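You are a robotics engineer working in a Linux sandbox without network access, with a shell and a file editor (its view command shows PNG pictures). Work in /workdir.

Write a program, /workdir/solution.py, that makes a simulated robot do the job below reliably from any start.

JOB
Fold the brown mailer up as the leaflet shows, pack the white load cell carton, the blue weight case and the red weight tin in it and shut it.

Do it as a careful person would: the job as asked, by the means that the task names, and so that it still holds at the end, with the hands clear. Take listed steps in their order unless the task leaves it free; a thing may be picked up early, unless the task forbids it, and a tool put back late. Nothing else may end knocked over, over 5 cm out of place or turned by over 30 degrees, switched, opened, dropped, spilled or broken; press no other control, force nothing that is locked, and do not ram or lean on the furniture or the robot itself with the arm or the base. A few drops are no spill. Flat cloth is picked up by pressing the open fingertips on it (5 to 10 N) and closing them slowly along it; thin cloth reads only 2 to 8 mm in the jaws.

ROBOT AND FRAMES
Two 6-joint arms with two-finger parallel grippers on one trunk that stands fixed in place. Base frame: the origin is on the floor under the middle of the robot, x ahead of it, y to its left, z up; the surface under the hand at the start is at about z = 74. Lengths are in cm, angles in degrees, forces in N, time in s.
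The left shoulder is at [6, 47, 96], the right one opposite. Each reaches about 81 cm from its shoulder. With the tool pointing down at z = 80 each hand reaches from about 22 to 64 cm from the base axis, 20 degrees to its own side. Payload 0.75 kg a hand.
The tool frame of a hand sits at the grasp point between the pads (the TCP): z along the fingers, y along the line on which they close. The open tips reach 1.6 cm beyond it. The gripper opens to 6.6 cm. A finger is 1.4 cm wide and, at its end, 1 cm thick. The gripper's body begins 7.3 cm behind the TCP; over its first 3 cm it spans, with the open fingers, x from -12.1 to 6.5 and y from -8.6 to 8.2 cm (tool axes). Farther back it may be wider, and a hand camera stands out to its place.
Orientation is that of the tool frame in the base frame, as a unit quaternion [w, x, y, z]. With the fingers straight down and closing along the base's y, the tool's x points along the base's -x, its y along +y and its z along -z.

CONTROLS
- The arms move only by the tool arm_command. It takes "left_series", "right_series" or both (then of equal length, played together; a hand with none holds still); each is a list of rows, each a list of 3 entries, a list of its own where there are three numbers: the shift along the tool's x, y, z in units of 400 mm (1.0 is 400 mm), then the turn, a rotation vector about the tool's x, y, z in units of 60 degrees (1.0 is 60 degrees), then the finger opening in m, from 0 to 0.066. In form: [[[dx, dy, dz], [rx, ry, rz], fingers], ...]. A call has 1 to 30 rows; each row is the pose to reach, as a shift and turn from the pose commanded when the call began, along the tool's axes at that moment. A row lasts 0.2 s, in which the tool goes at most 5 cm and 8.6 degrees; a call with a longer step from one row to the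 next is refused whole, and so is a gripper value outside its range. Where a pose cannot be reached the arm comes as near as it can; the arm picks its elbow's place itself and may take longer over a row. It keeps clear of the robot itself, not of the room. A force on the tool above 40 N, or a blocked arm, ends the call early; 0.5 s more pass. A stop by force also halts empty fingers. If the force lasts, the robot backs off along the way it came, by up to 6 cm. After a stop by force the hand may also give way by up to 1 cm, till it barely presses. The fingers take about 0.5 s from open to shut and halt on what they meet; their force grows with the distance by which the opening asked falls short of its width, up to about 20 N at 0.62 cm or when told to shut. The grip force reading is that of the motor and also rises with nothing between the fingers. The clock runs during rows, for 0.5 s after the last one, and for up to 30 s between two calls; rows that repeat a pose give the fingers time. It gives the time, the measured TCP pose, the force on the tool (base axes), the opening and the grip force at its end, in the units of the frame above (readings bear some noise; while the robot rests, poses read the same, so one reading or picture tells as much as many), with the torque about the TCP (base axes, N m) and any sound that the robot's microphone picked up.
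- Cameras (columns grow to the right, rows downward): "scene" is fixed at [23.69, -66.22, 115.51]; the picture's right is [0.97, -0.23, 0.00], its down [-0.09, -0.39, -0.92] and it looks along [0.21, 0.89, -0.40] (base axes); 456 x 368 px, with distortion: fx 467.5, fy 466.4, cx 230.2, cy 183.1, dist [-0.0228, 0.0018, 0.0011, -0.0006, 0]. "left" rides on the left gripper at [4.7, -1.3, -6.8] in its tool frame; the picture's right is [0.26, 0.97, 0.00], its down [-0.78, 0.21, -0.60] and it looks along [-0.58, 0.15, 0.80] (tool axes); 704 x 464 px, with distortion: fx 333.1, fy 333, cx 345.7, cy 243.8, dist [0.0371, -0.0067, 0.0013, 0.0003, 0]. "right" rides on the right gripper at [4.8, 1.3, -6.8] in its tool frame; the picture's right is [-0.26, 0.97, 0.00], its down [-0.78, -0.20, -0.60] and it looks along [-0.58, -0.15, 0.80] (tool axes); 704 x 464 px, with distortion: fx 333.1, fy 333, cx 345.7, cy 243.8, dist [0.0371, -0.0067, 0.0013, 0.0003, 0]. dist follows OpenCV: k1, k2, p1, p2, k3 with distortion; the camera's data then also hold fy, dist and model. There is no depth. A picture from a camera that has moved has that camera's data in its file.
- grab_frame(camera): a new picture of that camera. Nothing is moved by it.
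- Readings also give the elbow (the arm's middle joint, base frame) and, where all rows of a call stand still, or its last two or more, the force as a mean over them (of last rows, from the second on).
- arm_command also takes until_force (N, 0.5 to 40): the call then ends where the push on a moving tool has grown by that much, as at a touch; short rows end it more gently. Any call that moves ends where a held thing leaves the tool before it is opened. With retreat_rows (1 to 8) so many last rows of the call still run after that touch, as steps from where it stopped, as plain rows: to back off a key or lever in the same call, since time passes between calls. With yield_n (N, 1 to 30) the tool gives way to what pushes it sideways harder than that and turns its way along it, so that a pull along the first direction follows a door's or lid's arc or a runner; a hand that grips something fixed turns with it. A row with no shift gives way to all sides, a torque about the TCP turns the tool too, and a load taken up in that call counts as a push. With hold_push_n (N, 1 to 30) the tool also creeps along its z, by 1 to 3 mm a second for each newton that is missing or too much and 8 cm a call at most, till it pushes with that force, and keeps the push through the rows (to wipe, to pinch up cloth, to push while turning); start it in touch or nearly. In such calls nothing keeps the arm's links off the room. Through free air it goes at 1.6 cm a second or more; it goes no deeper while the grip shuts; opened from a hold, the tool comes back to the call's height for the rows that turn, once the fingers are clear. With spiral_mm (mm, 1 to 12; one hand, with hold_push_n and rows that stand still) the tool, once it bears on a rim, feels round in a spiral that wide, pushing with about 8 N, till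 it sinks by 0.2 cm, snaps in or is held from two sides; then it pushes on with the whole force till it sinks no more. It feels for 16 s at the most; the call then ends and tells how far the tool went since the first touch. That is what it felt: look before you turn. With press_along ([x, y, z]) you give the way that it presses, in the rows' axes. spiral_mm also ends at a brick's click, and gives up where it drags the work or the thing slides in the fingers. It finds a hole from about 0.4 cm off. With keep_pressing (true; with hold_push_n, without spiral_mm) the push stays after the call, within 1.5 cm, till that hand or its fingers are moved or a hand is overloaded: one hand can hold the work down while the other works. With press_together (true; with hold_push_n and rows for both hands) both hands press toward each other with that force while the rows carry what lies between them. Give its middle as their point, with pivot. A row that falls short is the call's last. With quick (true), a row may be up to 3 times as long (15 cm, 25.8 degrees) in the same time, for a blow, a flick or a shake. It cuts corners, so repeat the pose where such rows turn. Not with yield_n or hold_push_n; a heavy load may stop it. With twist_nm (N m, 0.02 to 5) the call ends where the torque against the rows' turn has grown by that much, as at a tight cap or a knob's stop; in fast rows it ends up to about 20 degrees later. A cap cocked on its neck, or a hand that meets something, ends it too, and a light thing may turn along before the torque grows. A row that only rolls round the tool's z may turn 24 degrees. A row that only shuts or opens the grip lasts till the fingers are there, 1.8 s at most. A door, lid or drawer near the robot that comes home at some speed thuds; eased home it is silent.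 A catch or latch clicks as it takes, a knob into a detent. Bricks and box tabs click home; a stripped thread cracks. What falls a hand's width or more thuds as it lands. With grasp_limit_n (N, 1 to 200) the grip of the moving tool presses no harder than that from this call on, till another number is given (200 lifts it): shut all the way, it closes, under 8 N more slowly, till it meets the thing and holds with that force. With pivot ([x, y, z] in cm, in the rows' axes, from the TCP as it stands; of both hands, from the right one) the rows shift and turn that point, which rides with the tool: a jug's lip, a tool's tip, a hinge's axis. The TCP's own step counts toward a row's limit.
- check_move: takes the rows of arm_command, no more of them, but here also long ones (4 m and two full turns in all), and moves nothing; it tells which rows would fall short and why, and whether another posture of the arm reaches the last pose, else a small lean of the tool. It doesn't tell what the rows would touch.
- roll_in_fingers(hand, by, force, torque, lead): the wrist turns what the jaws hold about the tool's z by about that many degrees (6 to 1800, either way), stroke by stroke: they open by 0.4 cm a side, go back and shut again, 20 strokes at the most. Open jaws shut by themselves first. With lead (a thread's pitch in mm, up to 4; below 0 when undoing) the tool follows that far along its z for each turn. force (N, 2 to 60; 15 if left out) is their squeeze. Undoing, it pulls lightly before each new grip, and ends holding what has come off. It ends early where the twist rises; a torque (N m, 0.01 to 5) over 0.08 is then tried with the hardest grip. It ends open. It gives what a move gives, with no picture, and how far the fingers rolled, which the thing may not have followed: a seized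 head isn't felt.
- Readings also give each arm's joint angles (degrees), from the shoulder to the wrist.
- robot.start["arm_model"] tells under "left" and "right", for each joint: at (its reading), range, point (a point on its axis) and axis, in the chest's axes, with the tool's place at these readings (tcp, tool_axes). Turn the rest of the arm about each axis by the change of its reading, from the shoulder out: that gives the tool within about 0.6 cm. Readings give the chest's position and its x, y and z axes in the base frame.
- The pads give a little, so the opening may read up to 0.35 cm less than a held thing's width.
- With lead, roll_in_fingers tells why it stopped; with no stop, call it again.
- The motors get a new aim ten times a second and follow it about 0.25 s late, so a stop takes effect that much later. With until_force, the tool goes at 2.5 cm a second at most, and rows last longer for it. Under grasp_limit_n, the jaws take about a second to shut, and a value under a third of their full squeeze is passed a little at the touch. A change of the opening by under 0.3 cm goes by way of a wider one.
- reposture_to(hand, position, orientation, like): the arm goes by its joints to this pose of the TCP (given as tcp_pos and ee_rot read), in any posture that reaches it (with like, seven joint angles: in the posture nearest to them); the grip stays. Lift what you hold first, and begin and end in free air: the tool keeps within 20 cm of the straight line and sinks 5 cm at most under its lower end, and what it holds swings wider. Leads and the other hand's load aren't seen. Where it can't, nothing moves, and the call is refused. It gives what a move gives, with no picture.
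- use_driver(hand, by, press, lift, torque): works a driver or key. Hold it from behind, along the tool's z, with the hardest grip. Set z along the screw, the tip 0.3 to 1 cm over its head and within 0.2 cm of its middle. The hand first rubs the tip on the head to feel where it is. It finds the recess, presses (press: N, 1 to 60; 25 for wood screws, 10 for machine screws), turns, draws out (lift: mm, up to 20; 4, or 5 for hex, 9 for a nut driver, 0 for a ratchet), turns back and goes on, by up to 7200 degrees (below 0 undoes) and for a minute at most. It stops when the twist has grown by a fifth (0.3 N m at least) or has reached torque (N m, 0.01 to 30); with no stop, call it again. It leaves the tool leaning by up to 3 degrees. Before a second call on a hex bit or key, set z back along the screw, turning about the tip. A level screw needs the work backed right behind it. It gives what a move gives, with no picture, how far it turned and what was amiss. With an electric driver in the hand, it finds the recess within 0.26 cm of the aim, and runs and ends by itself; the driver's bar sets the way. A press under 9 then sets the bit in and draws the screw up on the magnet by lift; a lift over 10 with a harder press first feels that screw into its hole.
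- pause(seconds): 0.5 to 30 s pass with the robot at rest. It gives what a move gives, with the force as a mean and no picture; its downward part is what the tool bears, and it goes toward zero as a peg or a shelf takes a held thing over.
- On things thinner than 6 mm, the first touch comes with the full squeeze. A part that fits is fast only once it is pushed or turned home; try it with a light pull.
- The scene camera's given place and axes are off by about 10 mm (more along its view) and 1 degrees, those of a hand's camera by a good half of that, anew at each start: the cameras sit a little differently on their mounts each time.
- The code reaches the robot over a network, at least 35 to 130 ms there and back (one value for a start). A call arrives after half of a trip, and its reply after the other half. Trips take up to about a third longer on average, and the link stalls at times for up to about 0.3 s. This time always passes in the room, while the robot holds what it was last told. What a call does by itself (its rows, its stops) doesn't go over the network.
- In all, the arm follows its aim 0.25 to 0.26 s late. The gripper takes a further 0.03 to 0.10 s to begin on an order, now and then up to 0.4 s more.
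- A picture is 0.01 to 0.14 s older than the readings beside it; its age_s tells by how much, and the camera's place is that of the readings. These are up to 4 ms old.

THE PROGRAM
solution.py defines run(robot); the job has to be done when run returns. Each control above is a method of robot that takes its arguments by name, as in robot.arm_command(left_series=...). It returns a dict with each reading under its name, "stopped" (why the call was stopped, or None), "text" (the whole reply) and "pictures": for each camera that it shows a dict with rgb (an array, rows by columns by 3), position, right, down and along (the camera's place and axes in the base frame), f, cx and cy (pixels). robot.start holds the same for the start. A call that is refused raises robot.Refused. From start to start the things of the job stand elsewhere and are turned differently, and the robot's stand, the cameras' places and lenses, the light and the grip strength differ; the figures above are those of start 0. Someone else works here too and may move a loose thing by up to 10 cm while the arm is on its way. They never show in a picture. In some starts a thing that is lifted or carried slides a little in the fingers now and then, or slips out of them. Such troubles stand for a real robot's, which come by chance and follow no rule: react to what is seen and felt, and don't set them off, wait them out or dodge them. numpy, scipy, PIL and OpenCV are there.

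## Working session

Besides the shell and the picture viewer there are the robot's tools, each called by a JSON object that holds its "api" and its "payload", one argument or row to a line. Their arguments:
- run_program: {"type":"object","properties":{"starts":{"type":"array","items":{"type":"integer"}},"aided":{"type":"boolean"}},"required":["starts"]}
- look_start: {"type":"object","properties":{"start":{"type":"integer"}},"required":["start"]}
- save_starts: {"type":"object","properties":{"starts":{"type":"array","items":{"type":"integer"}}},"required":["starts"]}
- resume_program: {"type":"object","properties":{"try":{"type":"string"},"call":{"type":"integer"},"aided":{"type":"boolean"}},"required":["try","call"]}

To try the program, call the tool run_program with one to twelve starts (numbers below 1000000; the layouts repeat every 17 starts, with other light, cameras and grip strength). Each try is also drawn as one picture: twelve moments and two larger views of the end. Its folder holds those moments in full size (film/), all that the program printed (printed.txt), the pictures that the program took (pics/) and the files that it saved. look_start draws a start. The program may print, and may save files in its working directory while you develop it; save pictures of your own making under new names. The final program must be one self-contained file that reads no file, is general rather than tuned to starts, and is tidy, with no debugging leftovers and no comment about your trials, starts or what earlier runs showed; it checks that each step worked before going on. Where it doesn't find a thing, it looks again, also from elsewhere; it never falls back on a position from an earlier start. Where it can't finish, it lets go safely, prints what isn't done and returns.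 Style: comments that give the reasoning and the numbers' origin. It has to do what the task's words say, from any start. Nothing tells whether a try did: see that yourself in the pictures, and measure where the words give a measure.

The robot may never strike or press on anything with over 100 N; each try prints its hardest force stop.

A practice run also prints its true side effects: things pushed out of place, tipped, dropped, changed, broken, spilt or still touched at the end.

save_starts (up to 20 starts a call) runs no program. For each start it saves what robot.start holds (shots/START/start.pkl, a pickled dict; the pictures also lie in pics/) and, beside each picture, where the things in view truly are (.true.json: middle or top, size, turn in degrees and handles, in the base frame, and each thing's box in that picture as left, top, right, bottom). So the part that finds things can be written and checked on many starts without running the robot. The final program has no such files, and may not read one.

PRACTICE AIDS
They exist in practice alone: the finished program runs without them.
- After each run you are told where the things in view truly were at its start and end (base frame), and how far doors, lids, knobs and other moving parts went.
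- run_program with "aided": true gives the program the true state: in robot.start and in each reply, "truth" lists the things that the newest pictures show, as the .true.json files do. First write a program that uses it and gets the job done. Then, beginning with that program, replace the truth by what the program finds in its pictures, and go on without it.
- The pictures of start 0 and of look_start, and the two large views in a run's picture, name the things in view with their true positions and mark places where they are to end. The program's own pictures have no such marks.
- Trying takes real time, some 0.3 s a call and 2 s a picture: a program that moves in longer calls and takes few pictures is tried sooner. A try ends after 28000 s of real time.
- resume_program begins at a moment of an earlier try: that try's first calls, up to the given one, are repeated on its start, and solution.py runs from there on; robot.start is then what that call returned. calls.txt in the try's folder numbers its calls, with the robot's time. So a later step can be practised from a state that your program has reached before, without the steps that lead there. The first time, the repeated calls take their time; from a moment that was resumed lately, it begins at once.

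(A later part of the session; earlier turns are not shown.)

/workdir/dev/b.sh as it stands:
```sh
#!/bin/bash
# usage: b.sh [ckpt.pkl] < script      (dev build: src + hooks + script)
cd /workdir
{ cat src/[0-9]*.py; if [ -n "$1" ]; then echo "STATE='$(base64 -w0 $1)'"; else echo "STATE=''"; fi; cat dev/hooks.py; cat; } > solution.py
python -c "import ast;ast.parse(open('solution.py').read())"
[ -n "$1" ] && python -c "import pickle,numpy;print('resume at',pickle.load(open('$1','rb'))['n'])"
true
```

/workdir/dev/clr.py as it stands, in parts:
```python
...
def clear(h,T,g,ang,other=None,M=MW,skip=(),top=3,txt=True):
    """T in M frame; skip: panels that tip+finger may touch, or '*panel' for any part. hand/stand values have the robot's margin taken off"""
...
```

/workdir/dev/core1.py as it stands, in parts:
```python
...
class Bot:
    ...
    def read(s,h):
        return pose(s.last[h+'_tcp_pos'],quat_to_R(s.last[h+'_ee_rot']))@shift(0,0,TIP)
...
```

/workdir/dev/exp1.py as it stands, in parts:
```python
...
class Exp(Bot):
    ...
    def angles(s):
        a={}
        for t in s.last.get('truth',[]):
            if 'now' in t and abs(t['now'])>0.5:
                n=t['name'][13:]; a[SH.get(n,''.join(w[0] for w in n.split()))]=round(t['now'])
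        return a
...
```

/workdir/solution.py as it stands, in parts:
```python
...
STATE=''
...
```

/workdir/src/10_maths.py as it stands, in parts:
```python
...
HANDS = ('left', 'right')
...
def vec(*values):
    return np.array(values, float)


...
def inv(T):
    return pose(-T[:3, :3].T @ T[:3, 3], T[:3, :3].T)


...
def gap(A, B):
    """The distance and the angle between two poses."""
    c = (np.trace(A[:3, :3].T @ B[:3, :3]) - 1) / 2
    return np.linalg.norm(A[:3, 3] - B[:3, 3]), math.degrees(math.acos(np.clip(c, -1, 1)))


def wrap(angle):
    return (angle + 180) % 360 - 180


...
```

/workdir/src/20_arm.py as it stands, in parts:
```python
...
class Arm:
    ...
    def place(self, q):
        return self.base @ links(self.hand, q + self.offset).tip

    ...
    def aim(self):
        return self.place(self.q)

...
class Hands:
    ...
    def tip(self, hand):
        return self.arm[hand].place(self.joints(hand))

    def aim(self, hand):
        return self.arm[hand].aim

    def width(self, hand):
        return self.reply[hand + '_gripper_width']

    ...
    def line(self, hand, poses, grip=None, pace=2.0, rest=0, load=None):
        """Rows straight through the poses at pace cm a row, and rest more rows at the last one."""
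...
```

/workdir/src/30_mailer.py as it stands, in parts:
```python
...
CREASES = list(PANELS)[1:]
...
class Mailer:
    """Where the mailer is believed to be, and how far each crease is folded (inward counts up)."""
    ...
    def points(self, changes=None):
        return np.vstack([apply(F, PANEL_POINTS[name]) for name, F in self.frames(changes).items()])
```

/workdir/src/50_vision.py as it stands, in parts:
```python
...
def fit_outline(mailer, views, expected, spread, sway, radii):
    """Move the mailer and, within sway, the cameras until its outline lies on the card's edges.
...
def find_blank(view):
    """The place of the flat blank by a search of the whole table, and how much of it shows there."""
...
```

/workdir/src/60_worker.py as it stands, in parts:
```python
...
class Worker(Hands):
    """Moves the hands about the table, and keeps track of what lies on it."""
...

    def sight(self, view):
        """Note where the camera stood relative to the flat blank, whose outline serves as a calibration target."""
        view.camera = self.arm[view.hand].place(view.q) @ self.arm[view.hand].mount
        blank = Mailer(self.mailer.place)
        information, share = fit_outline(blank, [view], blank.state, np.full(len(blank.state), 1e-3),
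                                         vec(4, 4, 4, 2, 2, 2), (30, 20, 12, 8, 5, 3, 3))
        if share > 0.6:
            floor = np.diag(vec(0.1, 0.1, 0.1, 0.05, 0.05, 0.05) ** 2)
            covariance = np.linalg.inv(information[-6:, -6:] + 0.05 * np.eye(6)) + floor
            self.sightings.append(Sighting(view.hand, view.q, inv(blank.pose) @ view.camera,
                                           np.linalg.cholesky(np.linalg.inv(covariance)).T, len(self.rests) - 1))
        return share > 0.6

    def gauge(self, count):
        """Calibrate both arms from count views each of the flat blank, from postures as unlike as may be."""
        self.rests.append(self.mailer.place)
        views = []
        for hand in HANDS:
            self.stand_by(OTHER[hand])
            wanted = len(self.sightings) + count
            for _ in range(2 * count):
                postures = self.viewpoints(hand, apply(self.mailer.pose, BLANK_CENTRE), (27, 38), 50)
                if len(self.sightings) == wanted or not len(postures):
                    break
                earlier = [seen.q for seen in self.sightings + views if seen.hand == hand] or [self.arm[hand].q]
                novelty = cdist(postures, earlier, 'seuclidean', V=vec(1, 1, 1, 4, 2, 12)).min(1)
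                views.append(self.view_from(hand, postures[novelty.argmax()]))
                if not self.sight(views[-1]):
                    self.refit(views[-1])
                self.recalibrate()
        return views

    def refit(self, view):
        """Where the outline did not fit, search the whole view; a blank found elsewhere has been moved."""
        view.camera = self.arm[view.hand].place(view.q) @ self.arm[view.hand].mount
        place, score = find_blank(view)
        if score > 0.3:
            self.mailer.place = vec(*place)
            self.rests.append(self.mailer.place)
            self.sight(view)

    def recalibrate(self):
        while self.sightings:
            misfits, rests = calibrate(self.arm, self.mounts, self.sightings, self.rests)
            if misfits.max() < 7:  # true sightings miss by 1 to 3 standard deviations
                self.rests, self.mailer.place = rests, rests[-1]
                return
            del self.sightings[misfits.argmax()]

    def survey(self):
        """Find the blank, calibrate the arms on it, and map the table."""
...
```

```bash
cd /workdir; python - <<'E'
p='/workdir/src/60_worker.py'; s=open(p).read()
a=s.index('    def sight(self, view):'); b=s.index('    def gauge(self, count):')
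s=s[:a]+'''    def sight(self, view):
        """Note where the camera stood relative to the flat blank, whose outline serves as a calibration target."""
        camera, blank = self.arm[view.hand].place(view.q) @ self.arm[view.hand].mount, Mailer(self.mailer.place)
        for searched in (False, True):
            view.camera = camera
            if searched:
                blank.place = vec(*find_blank(view)[0])
            information, share = fit_outline(blank, [view], blank.state, np.full(len(blank.state), 1e-3),
                                             vec(4, 4, 4, 2, 2, 2), (30, 20, 12, 8, 5, 3, 3))
            if share > 0.6:
                # Once an arm is roughly calibrated, a blank that shows far from its place has been moved.
                seen = camera @ inv(view.camera) @ blank.pose
                if gap(seen, self.mailer.pose)[0] > 2 and sum(s.hand == view.hand for s in self.sightings) > 2:
                    self.rests.append(vec(*seen[:2, 3], math.degrees(math.atan2(seen[1, 0], seen[0, 0]))))
                floor = np.diag(vec(0.1, 0.1, 0.1, 0.05, 0.05, 0.05) ** 2)
                root = np.linalg.cholesky(np.linalg.inv(np.linalg.inv(information[-6:, -6:] + 0.05 * np.eye(6)) + floor)).T
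                self.sightings.append(Sighting(view.hand, view.q, inv(blank.pose) @ view.camera, root, len(self.rests) - 1))
                return

'''+s[b:]
s=s.replace('''                if not self.sight(views[-1]):
                    self.refit(views[-1])
''','''                self.sight(views[-1])
''')
a=s.index('    def refit(self, view):'); b=s.index('    def recalibrate(self):')
s=s[:a]+s[b:]
open(p,'w').write(s)
E
cat > dev/hooks.py <<'E'

# ======================= DEV HOOKS
import pickle,base64,time,traceback
np.set_printoptions(suppress=True,linewidth=170,precision=2)
CAL={'left':([0.48,-0.1,-0.64-0.25,-1.23,2.44,-0.71],[-0.21,0.14,-0.29,0.53,-0.11,-0.08-0.2]),'right':([0.54,0.63,-0.71-0.12,-1.22,-1.33,1.99],[0.46,-0.11,-0.46,-0.54,0.17,0.27])}
NAMES={'front wall':'front','back wall':'back','lid':'lid','tuck flap':'tuck'}
for _s in HANDS: NAMES.update({_s+' '+a:_s+' '+b for a,b in(('front ear','front ear'),('back ear','back ear'),('outer wall','outer'),('wall top','top'),('inner wall','inner'),('lid wing','wing'))})
SHORT={k:(k if ' ' not in k else k[0].upper()+k.split(' ',1)[1].replace('front ','f').replace('back ','b')) for k in CREASES}
class Spy:
    def __init__(s,r,n=0): s.r=r; s.n=n; s.start=r.start; s.Refused=r.Refused; s.ang={}; s.things={}; s.place=None; s.tilt=0; s.seen=set(); s.upd(r.start); s.pics=0
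    def upd(s,r):
        s.seen=set()
        for t in r.get('truth') or []:
            s.things[t['name']]=t
            if t['name']=='brown mailer': s.place=vec(*t['centre'][:2],wrap(t['yaw']+90)); s.tilt=t['tilt']
            elif 'now' in t and t['name'][13:] in NAMES: s.ang[NAMES[t['name'][13:]]]=t['now']; s.seen.add(NAMES[t['name'][13:]])
    def __getattr__(s,k):
        def f(**kw):
            s.n+=1; s.pics+=k=='grab_frame'; r=getattr(s.r,k)(**kw); s.upd(r)
            extra=[l for l in r['text'].split('\n') if l.startswith(('heard','stopped')) or 'out of reach' in l]
            if extra: print('   !!',s.n,[e[:90] for e in extra])
            return r
        return f
def say(w,label,h,keys=''):
    r=w.reply; s=w.robot; M=w.mailer.pose
    print(f"{r['time_s']:4.0f} {label:8s}",h[0],(inv(M)@w.tip(h))[:3,3].round(1),'e',(M[:3,:3].T@(w.tip(h)-w.aim(h))[:3,3]).round(1),'F',np.round(r[h+'_force']).astype(int),'g',round(w.width(h),1),'dM',None if s.place is None else (s.place-w.mailer.place).round(1),s.tilt,' '.join(f"{SHORT[k]}{'=' if k in s.seen else '~'}{v:.0f}" for k,v in s.ang.items() if SHORT[k] in keys.split()))
def sync(w):
    w.robot.grab_frame(camera='scene'); w.mailer.place=w.robot.place.copy(); w.mailer.angles.update(w.robot.ang)
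def ckpt(w,name):
    d={k:v for k,v in w.__dict__.items() if k not in('robot','reply')}
    pickle.dump(dict(n=w.robot.n,ang=w.robot.ang,d=pickle.dumps(plain(d))),open(f'ck_{name}.pkl','wb')); print('CKPT',name,w.robot.n,'t',round(w.reply['time_s']),'pics',w.robot.pics,'cpu',round(time.process_time()))
def plain(o):
    if isinstance(o,dict): return {k:plain(v) for k,v in o.items()}
    if isinstance(o,list): return [plain(v) for v in o]
    if type(o).__name__ in('Sighting','Hold'): return ('#',type(o).__name__,tuple(o))
    if type(o).__name__ in('Arm','Mailer','Item','Table'): return ('@',type(o).__name__,plain(o.__dict__))
    return o
def unplain(o):
    if isinstance(o,dict): return {k:unplain(v) for k,v in o.items()}
    if isinstance(o,list): return [unplain(v) for v in o]
    if isinstance(o,tuple) and len(o)==3 and isinstance(o[0],str):
        if o[0]=='#': return globals()[o[1]](*o[2])
        if o[0]=='@': x=object.__new__(globals()[o[1]]); x.__dict__.update(unplain(o[2])); return x
    return o
def resume(cls,robot):
    if not STATE: return cls(Spy(robot))
    st=pickle.loads(base64.b64decode(STATE)); w=cls(Spy(robot,st['n'])); w.robot.ang={**st['ang'],**w.robot.ang}; w.__dict__.update(unplain(pickle.loads(st['d']))); return w
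def items_line(w):
    out=[]
    for it in w.items:
        t=w.robot.things.get(it.name)
        out.append(f"{it.colour} {None if it.place is None else np.round(it.place,1)}"+('' if t is None or it.place is None else f" err{np.round(it.place[:2]-t['centre'][:2],1)}"))
    return ' '.join(out)
_look,_recognise,_touch=Worker.look,recognise,Worker.touch
SHARES=[]
def recognise(m,v,g,s):
    d,sh=_recognise(m,v,g,s); SHARES.append(round(sh,2)); return d,sh
def look(w,*names):
    SHARES.clear(); moved=set(names)|{k for o in w.outcomes for k in o}; v=_look(w,*names); s=w.robot; m=w.mailer
    bad=[k for k in CREASES if k in moved or (k in s.seen and abs(s.ang[k]-m.angles[k])>6)]
    print(f"  {w.reply['time_s']:4.0f} #{s.n} look",''.join(x.hand[0] for x in v),[float(x) for x in SHARES],m.place.round(1),'' if s.place is None else (m.place-s.place).round(1),' '.join(f"{SHORT[k]} {m.angles[k]:.0f}"+(f"/{s.ang[k]:.0f}" if k in s.seen else '') for k in bad)); return v
def touch(w,h,T,f):
    R=_touch(w,h,T,f); print(f"   touch {h[0]} rise {R[2,3]-T[2,3]:.2f} e",(w.tip(h)-R)[:3,3].round(1),'Fz',round(w.reply[h+'_force'][2])); return R
Worker.look,Worker.touch=look,touch
def draw_table(w,name='map.png'):
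    t=w.table; h=np.logical_and.accumulate(t.solid).sum(0); im=np.dstack([h*50,h*50+t.mat*60,h*50]).clip(0,255).astype(np.uint8); im=cv2.resize(im,None,fx=6,fy=6,interpolation=cv2.INTER_NEAREST)
    for P,c in [(w.mailer.points(),(60,140,220))]+[(i.points(),(0,0,255)) for i in w.items if i.place is not None]:
        for p in P: cv2.circle(im,(int((p[1]-t.LOW[1]+.5)*6),int((p[0]-t.LOW[0]+.5)*6)),1,c,-1)
    cv2.line(im,(0,int((t.edge-20)*6)),(2000,int((t.edge-20)*6)),(255,0,0)); cv2.imwrite(name,im[::-1,::-1])
E
dev/b.sh <<'E'
def run(robot):
    w=resume(Worker,robot); t=time.time(); w.survey()
    print('mailer',w.mailer.place.round(2),(w.mailer.place-w.robot.place).round(2),len(w.sightings),len(w.rests),'edge',w.table.edge); print(items_line(w)); draw_table(w); ckpt(w,'survey'); print('real',time.time()-t)
    w.look()
E
```

```text
(no output)
```

{"api": "run_program", "payload": {
  "starts": [2,3],
  "aided": true
}}

```text
start 2: the program crashed; ended at 27 s after 16 calls; force stops 0; side effects: none; picture: runs/057_start2/film.png
truly, at the start (base frame, cm): brown mailer middle [35.5, 30.7, 74.1], turned -105.0 degrees; white load cell carton middle [57.3, 8.0, 74.8], turned -110.0 degrees; brown mailer inside top [35.9, 30.6, 74.3], turned -105.0 degrees; blue weight case middle [28.6, -8.8, 74.8], turned 27.0 degrees; red weight tin middle [43.5, -1.4, 74.8], turned -45.0 degrees; blue spacer middle [36.5, -19.0, 74.6], turned -86.0 degrees; thumb nut middle [44.0, -19.0, 74.7], turned 0.0 degrees; brown mailer right inner wall middle [30.7, 13.1, 74.1], turned to 0.0 degrees (shut 90.0, open 0.0); bar load cell middle [29.0, -23.5, 76.5], turned -90.0 degrees; brown mailer front wall middle [27.3, 32.9, 74.1], turned to 0.0 degrees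 (shut 90.0, open 0.0); brown mailer right wall top middle [31.6, 16.2, 74.1], turned to 0.0 degrees (shut 90.0, open 0.0); overload stop middle [51.5, -19.0, 74.6], turned -90.0 degrees; brown mailer left front ear middle [30.3, 43.5, 74.1], turned to -0.0 degrees (shut 90.0, open 0.0); brown mailer right back ear middle [40.7, 17.8, 74.1], turned to 0.0 degrees (shut 90.0, open 0.0); blue spacer middle [36.5, -27.5, 74.6], turned -95.0 degrees; brown mailer left outer wall middle [38.7, 42.0, 74.1], turned to -0.0 degrees (shut 90.0, open 0.0)
truly, at the end (base frame, cm): brown mailer middle [35.5, 30.7, 74.1], turned -105.0 degrees; white load cell carton middle [57.3, 8.0, 74.8], turned -110.0 degrees; brown mailer inside top [35.9, 30.6, 74.3], turned -105.0 degrees; blue weight case middle [28.6, -8.8, 74.8], turned 27.0 degrees; red weight tin middle [43.5, -1.4, 74.8], turned -45.0 degrees; brown mailer front wall middle [27.3, 32.9, 74.1], turned to 0.0 degrees (shut 90.0, open 0.0); brown mailer left front ear middle [30.3, 43.5, 74.1], turned to -0.0 degrees (shut 90.0, open 0.0); brown mailer right front ear middle [24.5, 22.3, 74.1], turned to -0.0 degrees (shut 90.0, open 0.0); brown mailer left outer wall middle [38.7, 42.0, 74.1], turned to -0.0 degrees (shut 90.0, open 0.0); brown mailer right outer wall middle [32.4, 19.3, 74.1], turned to -0.0 degrees (shut 90.0, open 0.0); brown mailer left wall top middle [39.5, 45.1, 74.1], turned to 0.0 degrees (shut 90.0, open 0.0); balance base middle [36.5, -47.0, 76.8], turned -90.0 degrees; brown mailer right wall top middle [31.6, 16.2, 74.1], turned to 0.0 degrees (shut 90.0, open 0.0); brown mailer left inner wall middle [40.4, 48.2, 74.1], turned to 0.0 degrees (shut 90.0, open 0.0); brown mailer right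 inner wall middle [30.7, 13.1, 74.1], turned to 0.0 degrees (shut 90.0, open 0.0); brown mailer back wall middle [43.8, 28.4, 74.1], turned to -0.0 degrees (shut 90.0, open 0.0)
truly, parts that move: brown mailer right inner wall turns from 90 (shut) to 0 (open) degrees: 0 at the start, 0 to 0 on the way, 0 at the end; brown mailer front wall turns from 90 (shut) to 0 (open) degrees: 0 at the start, 0 to 0 on the way, 0 at the end; brown mailer right wall top turns from 90 (shut) to 0 (open) degrees: 0 at the start, 0 to 0 on the way, 0 at the end; brown mailer left front ear turns from 90 (shut) to 0 (open) degrees: -0 at the start, -0 to -0 on the way, -0 at the end; brown mailer right back ear turns from 90 (shut) to 0 (open) degrees: 0 at the start, 0 to 0 on the way, 0 at the end; brown mailer left outer wall turns from 90 (shut) to 0 (open) degrees: -0 at the start, -0 to -0 on the way, -0 at the end; brown mailer right front ear turns from 90 (shut) to 0 (open) degrees: -0 at the start, -0 to -0 on the way, -0 at the end; brown mailer right outer wall turns from 90 (shut) to 0 (open) degrees: -0 at the start, -0 to -0 on the way, -0 at the end
   !! 16 ['left hand out of reach, approached as far as the arm can: row 26 (row 26: the arm would me']
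Traceback (most recent call last):
  File "solution.py", line 1363, in run
    w=resume(Worker,robot); t=time.time(); w.survey()
                                           ~~~~~~~~^^
  File "solution.py", line 1277, in survey
    views += self.gauge(6)
             ~~~~~~~~~~^^^
  File "solution.py", line 1246, in gauge
    views.append(self.view_from(hand, postures[novelty.argmax()]))
                 ~~~~~~~~~~~~~~^^^^^^^^^^^^^^^^^^^^^^^^^^^^^^^^^^
  File "solution.py", line 1142, in view_from
    self.fly(hand, self.arm[hand].place(q), 6.6)
    ~~~~~~~~^^^^^^^^^^^^^^^^^^^^^^^^^^^^^^^^^^^^
  File "solution.py", line 1070, in fly
    return self.play({hand: [Row(P, grip) for P in arm.place(path)] + [Row(T, grip)]}, free=True)
           ~~~~~~~~~^^^^^^^^^^^^^^^^^^^^^^^^^^^^^^^^^^^^^^^^^^^^^^^^^^^^^^^^^^^^^^^^^^^^^^^^^^^^^
  File "solution.py", line 310, in play
    raise Snag(trouble)
<run_path>.Snag: left hand out of reach, approached as far as the arm can: row 26 (row 26: the arm would meet the robot's body; short by 0.4 cm and 7.0 degrees)

start 3: the program ran to its end; ended at 162 s after 54 calls; force stops 0; side effects: none; picture: runs/057_start3/film.png
truly, at the start (base frame, cm): brown mailer middle [48.9, 13.7, 74.1], turned 34.0 degrees; white load cell carton middle [55.8, -3.9, 74.8], turned -131.0 degrees; brown mailer inside top [48.6, 14.0, 74.3], turned 34.0 degrees; blue weight case middle [42.9, -12.8, 74.8], turned -116.0 degrees; red weight tin middle [50.7, -19.6, 74.8], turned 115.0 degrees; blue spacer middle [41.5, -29.0, 74.6], turned -86.0 degrees; bar load cell middle [34.0, -33.5, 76.5], turned -90.0 degrees; thumb nut middle [49.0, -29.0, 74.7], turned 0.0 degrees; brown mailer left back ear middle [35.1, 14.6, 74.1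], turned to 0.0 degrees (shut 90.0, open 0.0); blue spacer middle [41.5, -37.5, 74.6], turned -95.0 degrees; brown mailer left lid wing middle [31.2, 22.4, 74.1], turned to 0.0 degrees (shut 90.0, open 0.0); brown mailer back wall middle [44.1, 20.8, 74.1], turned to -0.0 degrees (shut 90.0, open 0.0); brown mailer lid middle [39.5, 27.8, 74.1], turned to -0.0 degrees (shut 90.0, open 0.0); thumb nut middle [49.0, -37.0, 74.7], turned 0.0 degrees; brown mailer left front ear middle [44.4, 0.6, 74.1], turned to -0.0 degrees (shut 90.0, open 0.0); overload stop middle [56.5, -29.0, 74.6], turned -90.0 degrees
truly, at the end (base frame, cm): brown mailer middle [48.9, 13.7, 74.1], turned 34.0 degrees; white load cell carton middle [55.8, -3.9, 74.8], turned -131.0 degrees; brown mailer inside top [48.6, 14.0, 74.3], turned 34.0 degrees; blue weight case middle [42.9, -12.8, 74.8], turned -116.0 degrees; red weight tin middle [50.7, -19.6, 74.8], turned 115.0 degrees; brown mailer left back ear middle [35.1, 14.6, 74.1], turned to 0.0 degrees (shut 90.0, open 0.0); brown mailer left inner wall middle [33.7, 3.6, 74.1], turned to 0.0 degrees (shut 90.0, open 0.0); brown mailer left wall top middle [36.4, 5.4, 74.1], turned to 0.0 degrees (shut 90.0, open 0.0); brown mailer left outer wall middle [39.1, 7.2, 74.1], turned to -0.0 degrees (shut 90.0, open 0.0); brown mailer left lid wing middle [31.2, 22.4, 74.1], turned to 0.0 degrees (shut 90.0, open 0.0); brown mailer left front ear middle [44.4, 0.6, 74.1], turned to -0.0 degrees (shut 90.0, open 0.0); brown mailer back wall middle [44.1, 20.8, 74.1], turned to -0.0 degrees (shut 90.0, open 0.0); brown mailer lid middle [39.5, 27.8, 74.1], turned to -0.0 degrees (shut 90.0, open 0.0); brown mailer front wall middle [53.6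, 6.6, 74.1], turned to 0.0 degrees (shut 90.0, open 0.0); brown mailer tuck flap middle [35.0, 34.5, 74.1], turned to -0.0 degrees (shut 90.0, open 0.0); brown mailer right back ear middle [53.3, 26.8, 74.1], turned to 0.0 degrees (shut 90.0, open 0.0)
truly, parts that move: brown mailer left back ear turns from 90 (shut) to 0 (open) degrees: 0 at the start, 0 to 0 on the way, 0 at the end; brown mailer left lid wing turns from 90 (shut) to 0 (open) degrees: 0 at the start, 0 to 0 on the way, 0 at the end; brown mailer back wall turns from 90 (shut) to 0 (open) degrees: -0 at the start, -0 to -0 on the way, -0 at the end; brown mailer lid turns from 90 (shut) to 0 (open) degrees: -0 at the start, -0 to -0 on the way, -0 at the end; brown mailer left front ear turns from 90 (shut) to 0 (open) degrees: -0 at the start, -0 to -0 on the way, -0 at the end; brown mailer left outer wall turns from 90 (shut) to 0 (open) degrees: -0 at the start, -0 to -0 on the way, -0 at the end; brown mailer left wall top turns from 90 (shut) to 0 (open) degrees: 0 at the start, 0 to 0 on the way, 0 at the end; brown mailer tuck flap turns from 90 (shut) to 0 (open) degrees: -0 at the start, -0 to -0 on the way, -0 at the end
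mailer [ 48.75  13.62 123.56] [-0.15 -0.08 -0.44] 12 1 edge 27
white [55.5 -4.  50.2] err[-0.3 -0.1] blue [ 42.8 -12.8  64.5] err[-0.1 -0. ] red [ 50.5 -19.6  79.3] err[-0.2  0. ]
CKPT survey 52 t 156 pics 17 cpu 19
real 172.3087933063507
   162 #54 look r [0.93] [ 48.8  13.7 123.7] [-0.1 -0.  -0.3]
```

```bash
cd /workdir; ls -l --time-style=full-iso runs/057_start2 runs/057_start3 runs/057_start3/pics | awk '{print $7,$9}' | cut -c1-8,19- | grep -v json | tr '\n' ';'; echo; cut -c1-130 runs/057_start3/calls.txt | head -30; ls -l --time-style=full-iso -d runs/045* runs/04[46]*
```

```text
 ; ;00:00:00 calls.txt;13:37:43 film;00:00:00 film.png;13:37:28 pics;13:37:36 printed.txt;13:37:02 solution.py; ; ; ;00:00:00 calls.txt;13:39:56 ck_survey.pkl;13:40:13 film;00:00:00 film.png;13:39:56 map.png;13:40:03 pics;13:40:03 printed.txt;13:37:01 solution.py; ; ; ;00:00:00 000_left.png;00:00:00 000_right.png;00:00:00 000_scene.png;00:00:00 006_left.png;00:00:00 008_left.png;00:00:00 012_right.png;00:00:00 014_right.png;00:00:00 016_right.png;00:00:00 021_left.png;00:00:00 025_left.png;00:00:00 029_left.png;00:00:00 033_left.png;00:00:00 039_left.png;00:00:00 043_left.png;00:00:00 049_right.png;00:00:00 053_right.png;00:00:00 057_right.png;00:00:00 061_right.png;00:00:00 065_right.png;00:00:00 069_right.png;00:00:00 072_right.png;
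1 1.3 s reposture_to
2 3.9 s arm_command
3 4.8 s reposture_to
4 6.0 s arm_command
5 6.1 s grab_frame
6 8.0 s arm_command
7 8.1 s grab_frame
8 10.2 s arm_command
9 13.0 s arm_command
10 13.0 s grab_frame
11 15.3 s arm_command
12 15.4 s grab_frame
13 17.2 s arm_command
14 17.3 s grab_frame
15 19.9 s arm_command
16 25.1 s arm_command
17 25.2 s grab_frame
18 33.2 s arm_command
19 36.0 s arm_command
20 36.1 s grab_frame
21 44.0 s arm_command
22 45.0 s arm_command
23 45.1 s grab_frame
24 52.8 s arm_command
25 57.6 s arm_command
26 57.6 s grab_frame
27 65.2 s arm_command
28 72.1 s arm_command
29 73.2 s arm_command
30 73.2 s grab_frame
drwxr-xr-x 4 agent agent 4096 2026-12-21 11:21:40.075343385 +0000 runs/044_start4
drwxr-xr-x 4 agent agent 4096 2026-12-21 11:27:39.739355781 +0000 runs/045_start10
drwxr-xr-x 4 agent agent 4096 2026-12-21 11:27:39.267355764 +0000 runs/045_start14
drwxr-xr-x 4 agent agent 4096 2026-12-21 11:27:49.099356103 +0000 runs/045_start3
drwxr-xr-x 4 agent agent 4096 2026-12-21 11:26:14.159352831 +0000 runs/045_start6
drwxr-xr-x 4 agent agent 4096 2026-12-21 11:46:47.291395330 +0000 runs/046_start4
```

View /workdir/runs/057_start3/map.png

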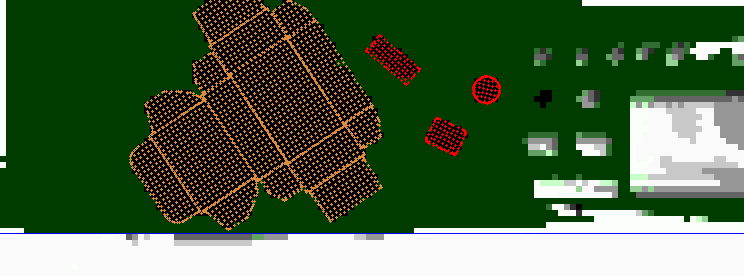

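View /workdir/runs/057_start2/film.png

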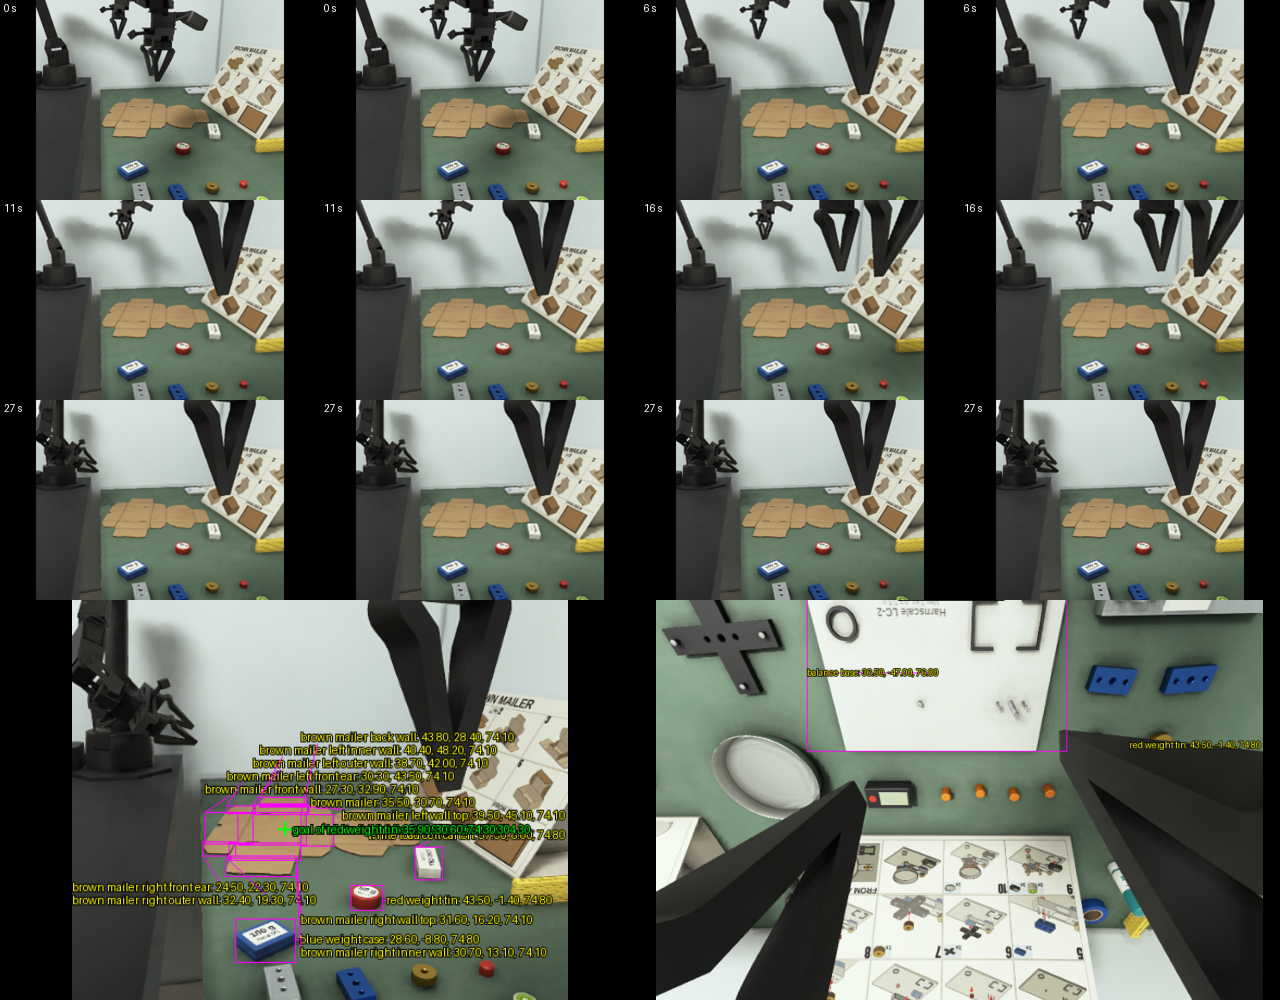

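```bash
cd /workdir; ls runs/057_start2/pics | tr '\n' ' '; tail -3 runs/057_start2/calls.txt; python - <<'E'
import pickle
s=pickle.load(open('shots/2/start.pkl','rb')); print(s.keys()); print(s['text'][:1500]); print({k:v for k,v in s['arm_model'].items() if k not in('left','right')}); print(s['arm_model']['left'])
E
```

```text
000_left.json 000_left.png 000_right.json 000_right.png 000_scene.json 000_scene.png 006_left.json 006_left.png 008_left.json 008_left.png 012_right.json 012_right.png 015_right.json 015_right.png 017_right.json 017_right.png 14 18.4 s grab_frame
15 21.2 s arm_command
16 27.3 s arm_command
dict_keys(['stopped', 'text', 'time_s', 'left_tcp_pos', 'left_ee_rot', 'left_force', 'left_ft_torque', 'left_gripper_width', 'left_gripper_force', 'left_joint angles', 'left_elbow', 'right_tcp_pos', 'right_ee_rot', 'right_force', 'right_ft_torque', 'right_gripper_width', 'right_gripper_force', 'right_joint angles', 'right_elbow', 'chest position', 'chest axes', 'pictures', 'arm_model'])
time_s: 0.0
left_tcp_pos: [29.29, 34.05, 104.35]
left_ee_rot: [-0.005, 0.0, 1.0, 0.003]
left_force: [-0.9, 0.2, 0.0]
left_ft_torque: [0.01, 0.03, 0.03]
left_gripper_width: 6.6
left_gripper_force: 0.2
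left_joint angles: [29.2, -16.9, 0.0, 110.9, -0.1, 86.7, 29.1]
left_elbow: [3.55, 48.45, 126.26]
right_tcp_pos: [34.91, -4.21, 96.95]
right_ee_rot: [-0.005, -0.003, 1.0, -0.007]
right_force: [-0.3, 0.5, -0.1]
right_ft_torque: [-0.03, 0.05, 0.0]
right_gripper_width: 6.58
right_gripper_force: 0.0
right_joint angles: [55.9, 34.8, 0.0, 55.9, 0.1, 90.4, 55.6]
right_elbow: [18.42, -28.58, 117.34]
chest position: [0.02, -0.0, 96.01]
chest axes: [[1.0, 0.0, 0.0], [0.0, 1.0, 0.0], [0.0, 0.0, 1.0]]
{}
{'at': [29.15, -16.9, 0.0, 110.93, -0.07, 86.74, 29.07], 'range': [[-175.0, 175.0], [-104.0, 70.0], [0.0, 0.0], [2.0, 178.0], [-175.0, 175.0], [-105.0, 126.0], [-175.0, 175.0]], 'point': [[6.0, 47.0, -4.8], [6.0, 47.0, 0.0], [6.0, 47.0, 0.0], [3.36, 48.47, 30.44], [20.78, 38.76, 29.03], [29.49, 33.9, 28.33], [29.38, 33.98, 17.86]], 'axis': [[0.0, 0.0, -1.0], [0.4871, 0.8733, 0.0], [0.0, 0.0, 0.0], [0.4871, 0.8733, 0.0], [-0.8712, 0.4859, 0.0702], [0.4872, 0.8733, 0.0012], [0.0111, -0.0076, 0.9999]], 'slides': [False, False, False, False, False, False, False], 'tcp': [29.28, 34.05, 8.36], 'tool_axes': [[-0.9999, 0.0007, 0.0103], [0.0008, 1.0, 0.0076], [-0.0103, 0.0076, -0.9999]]}
```

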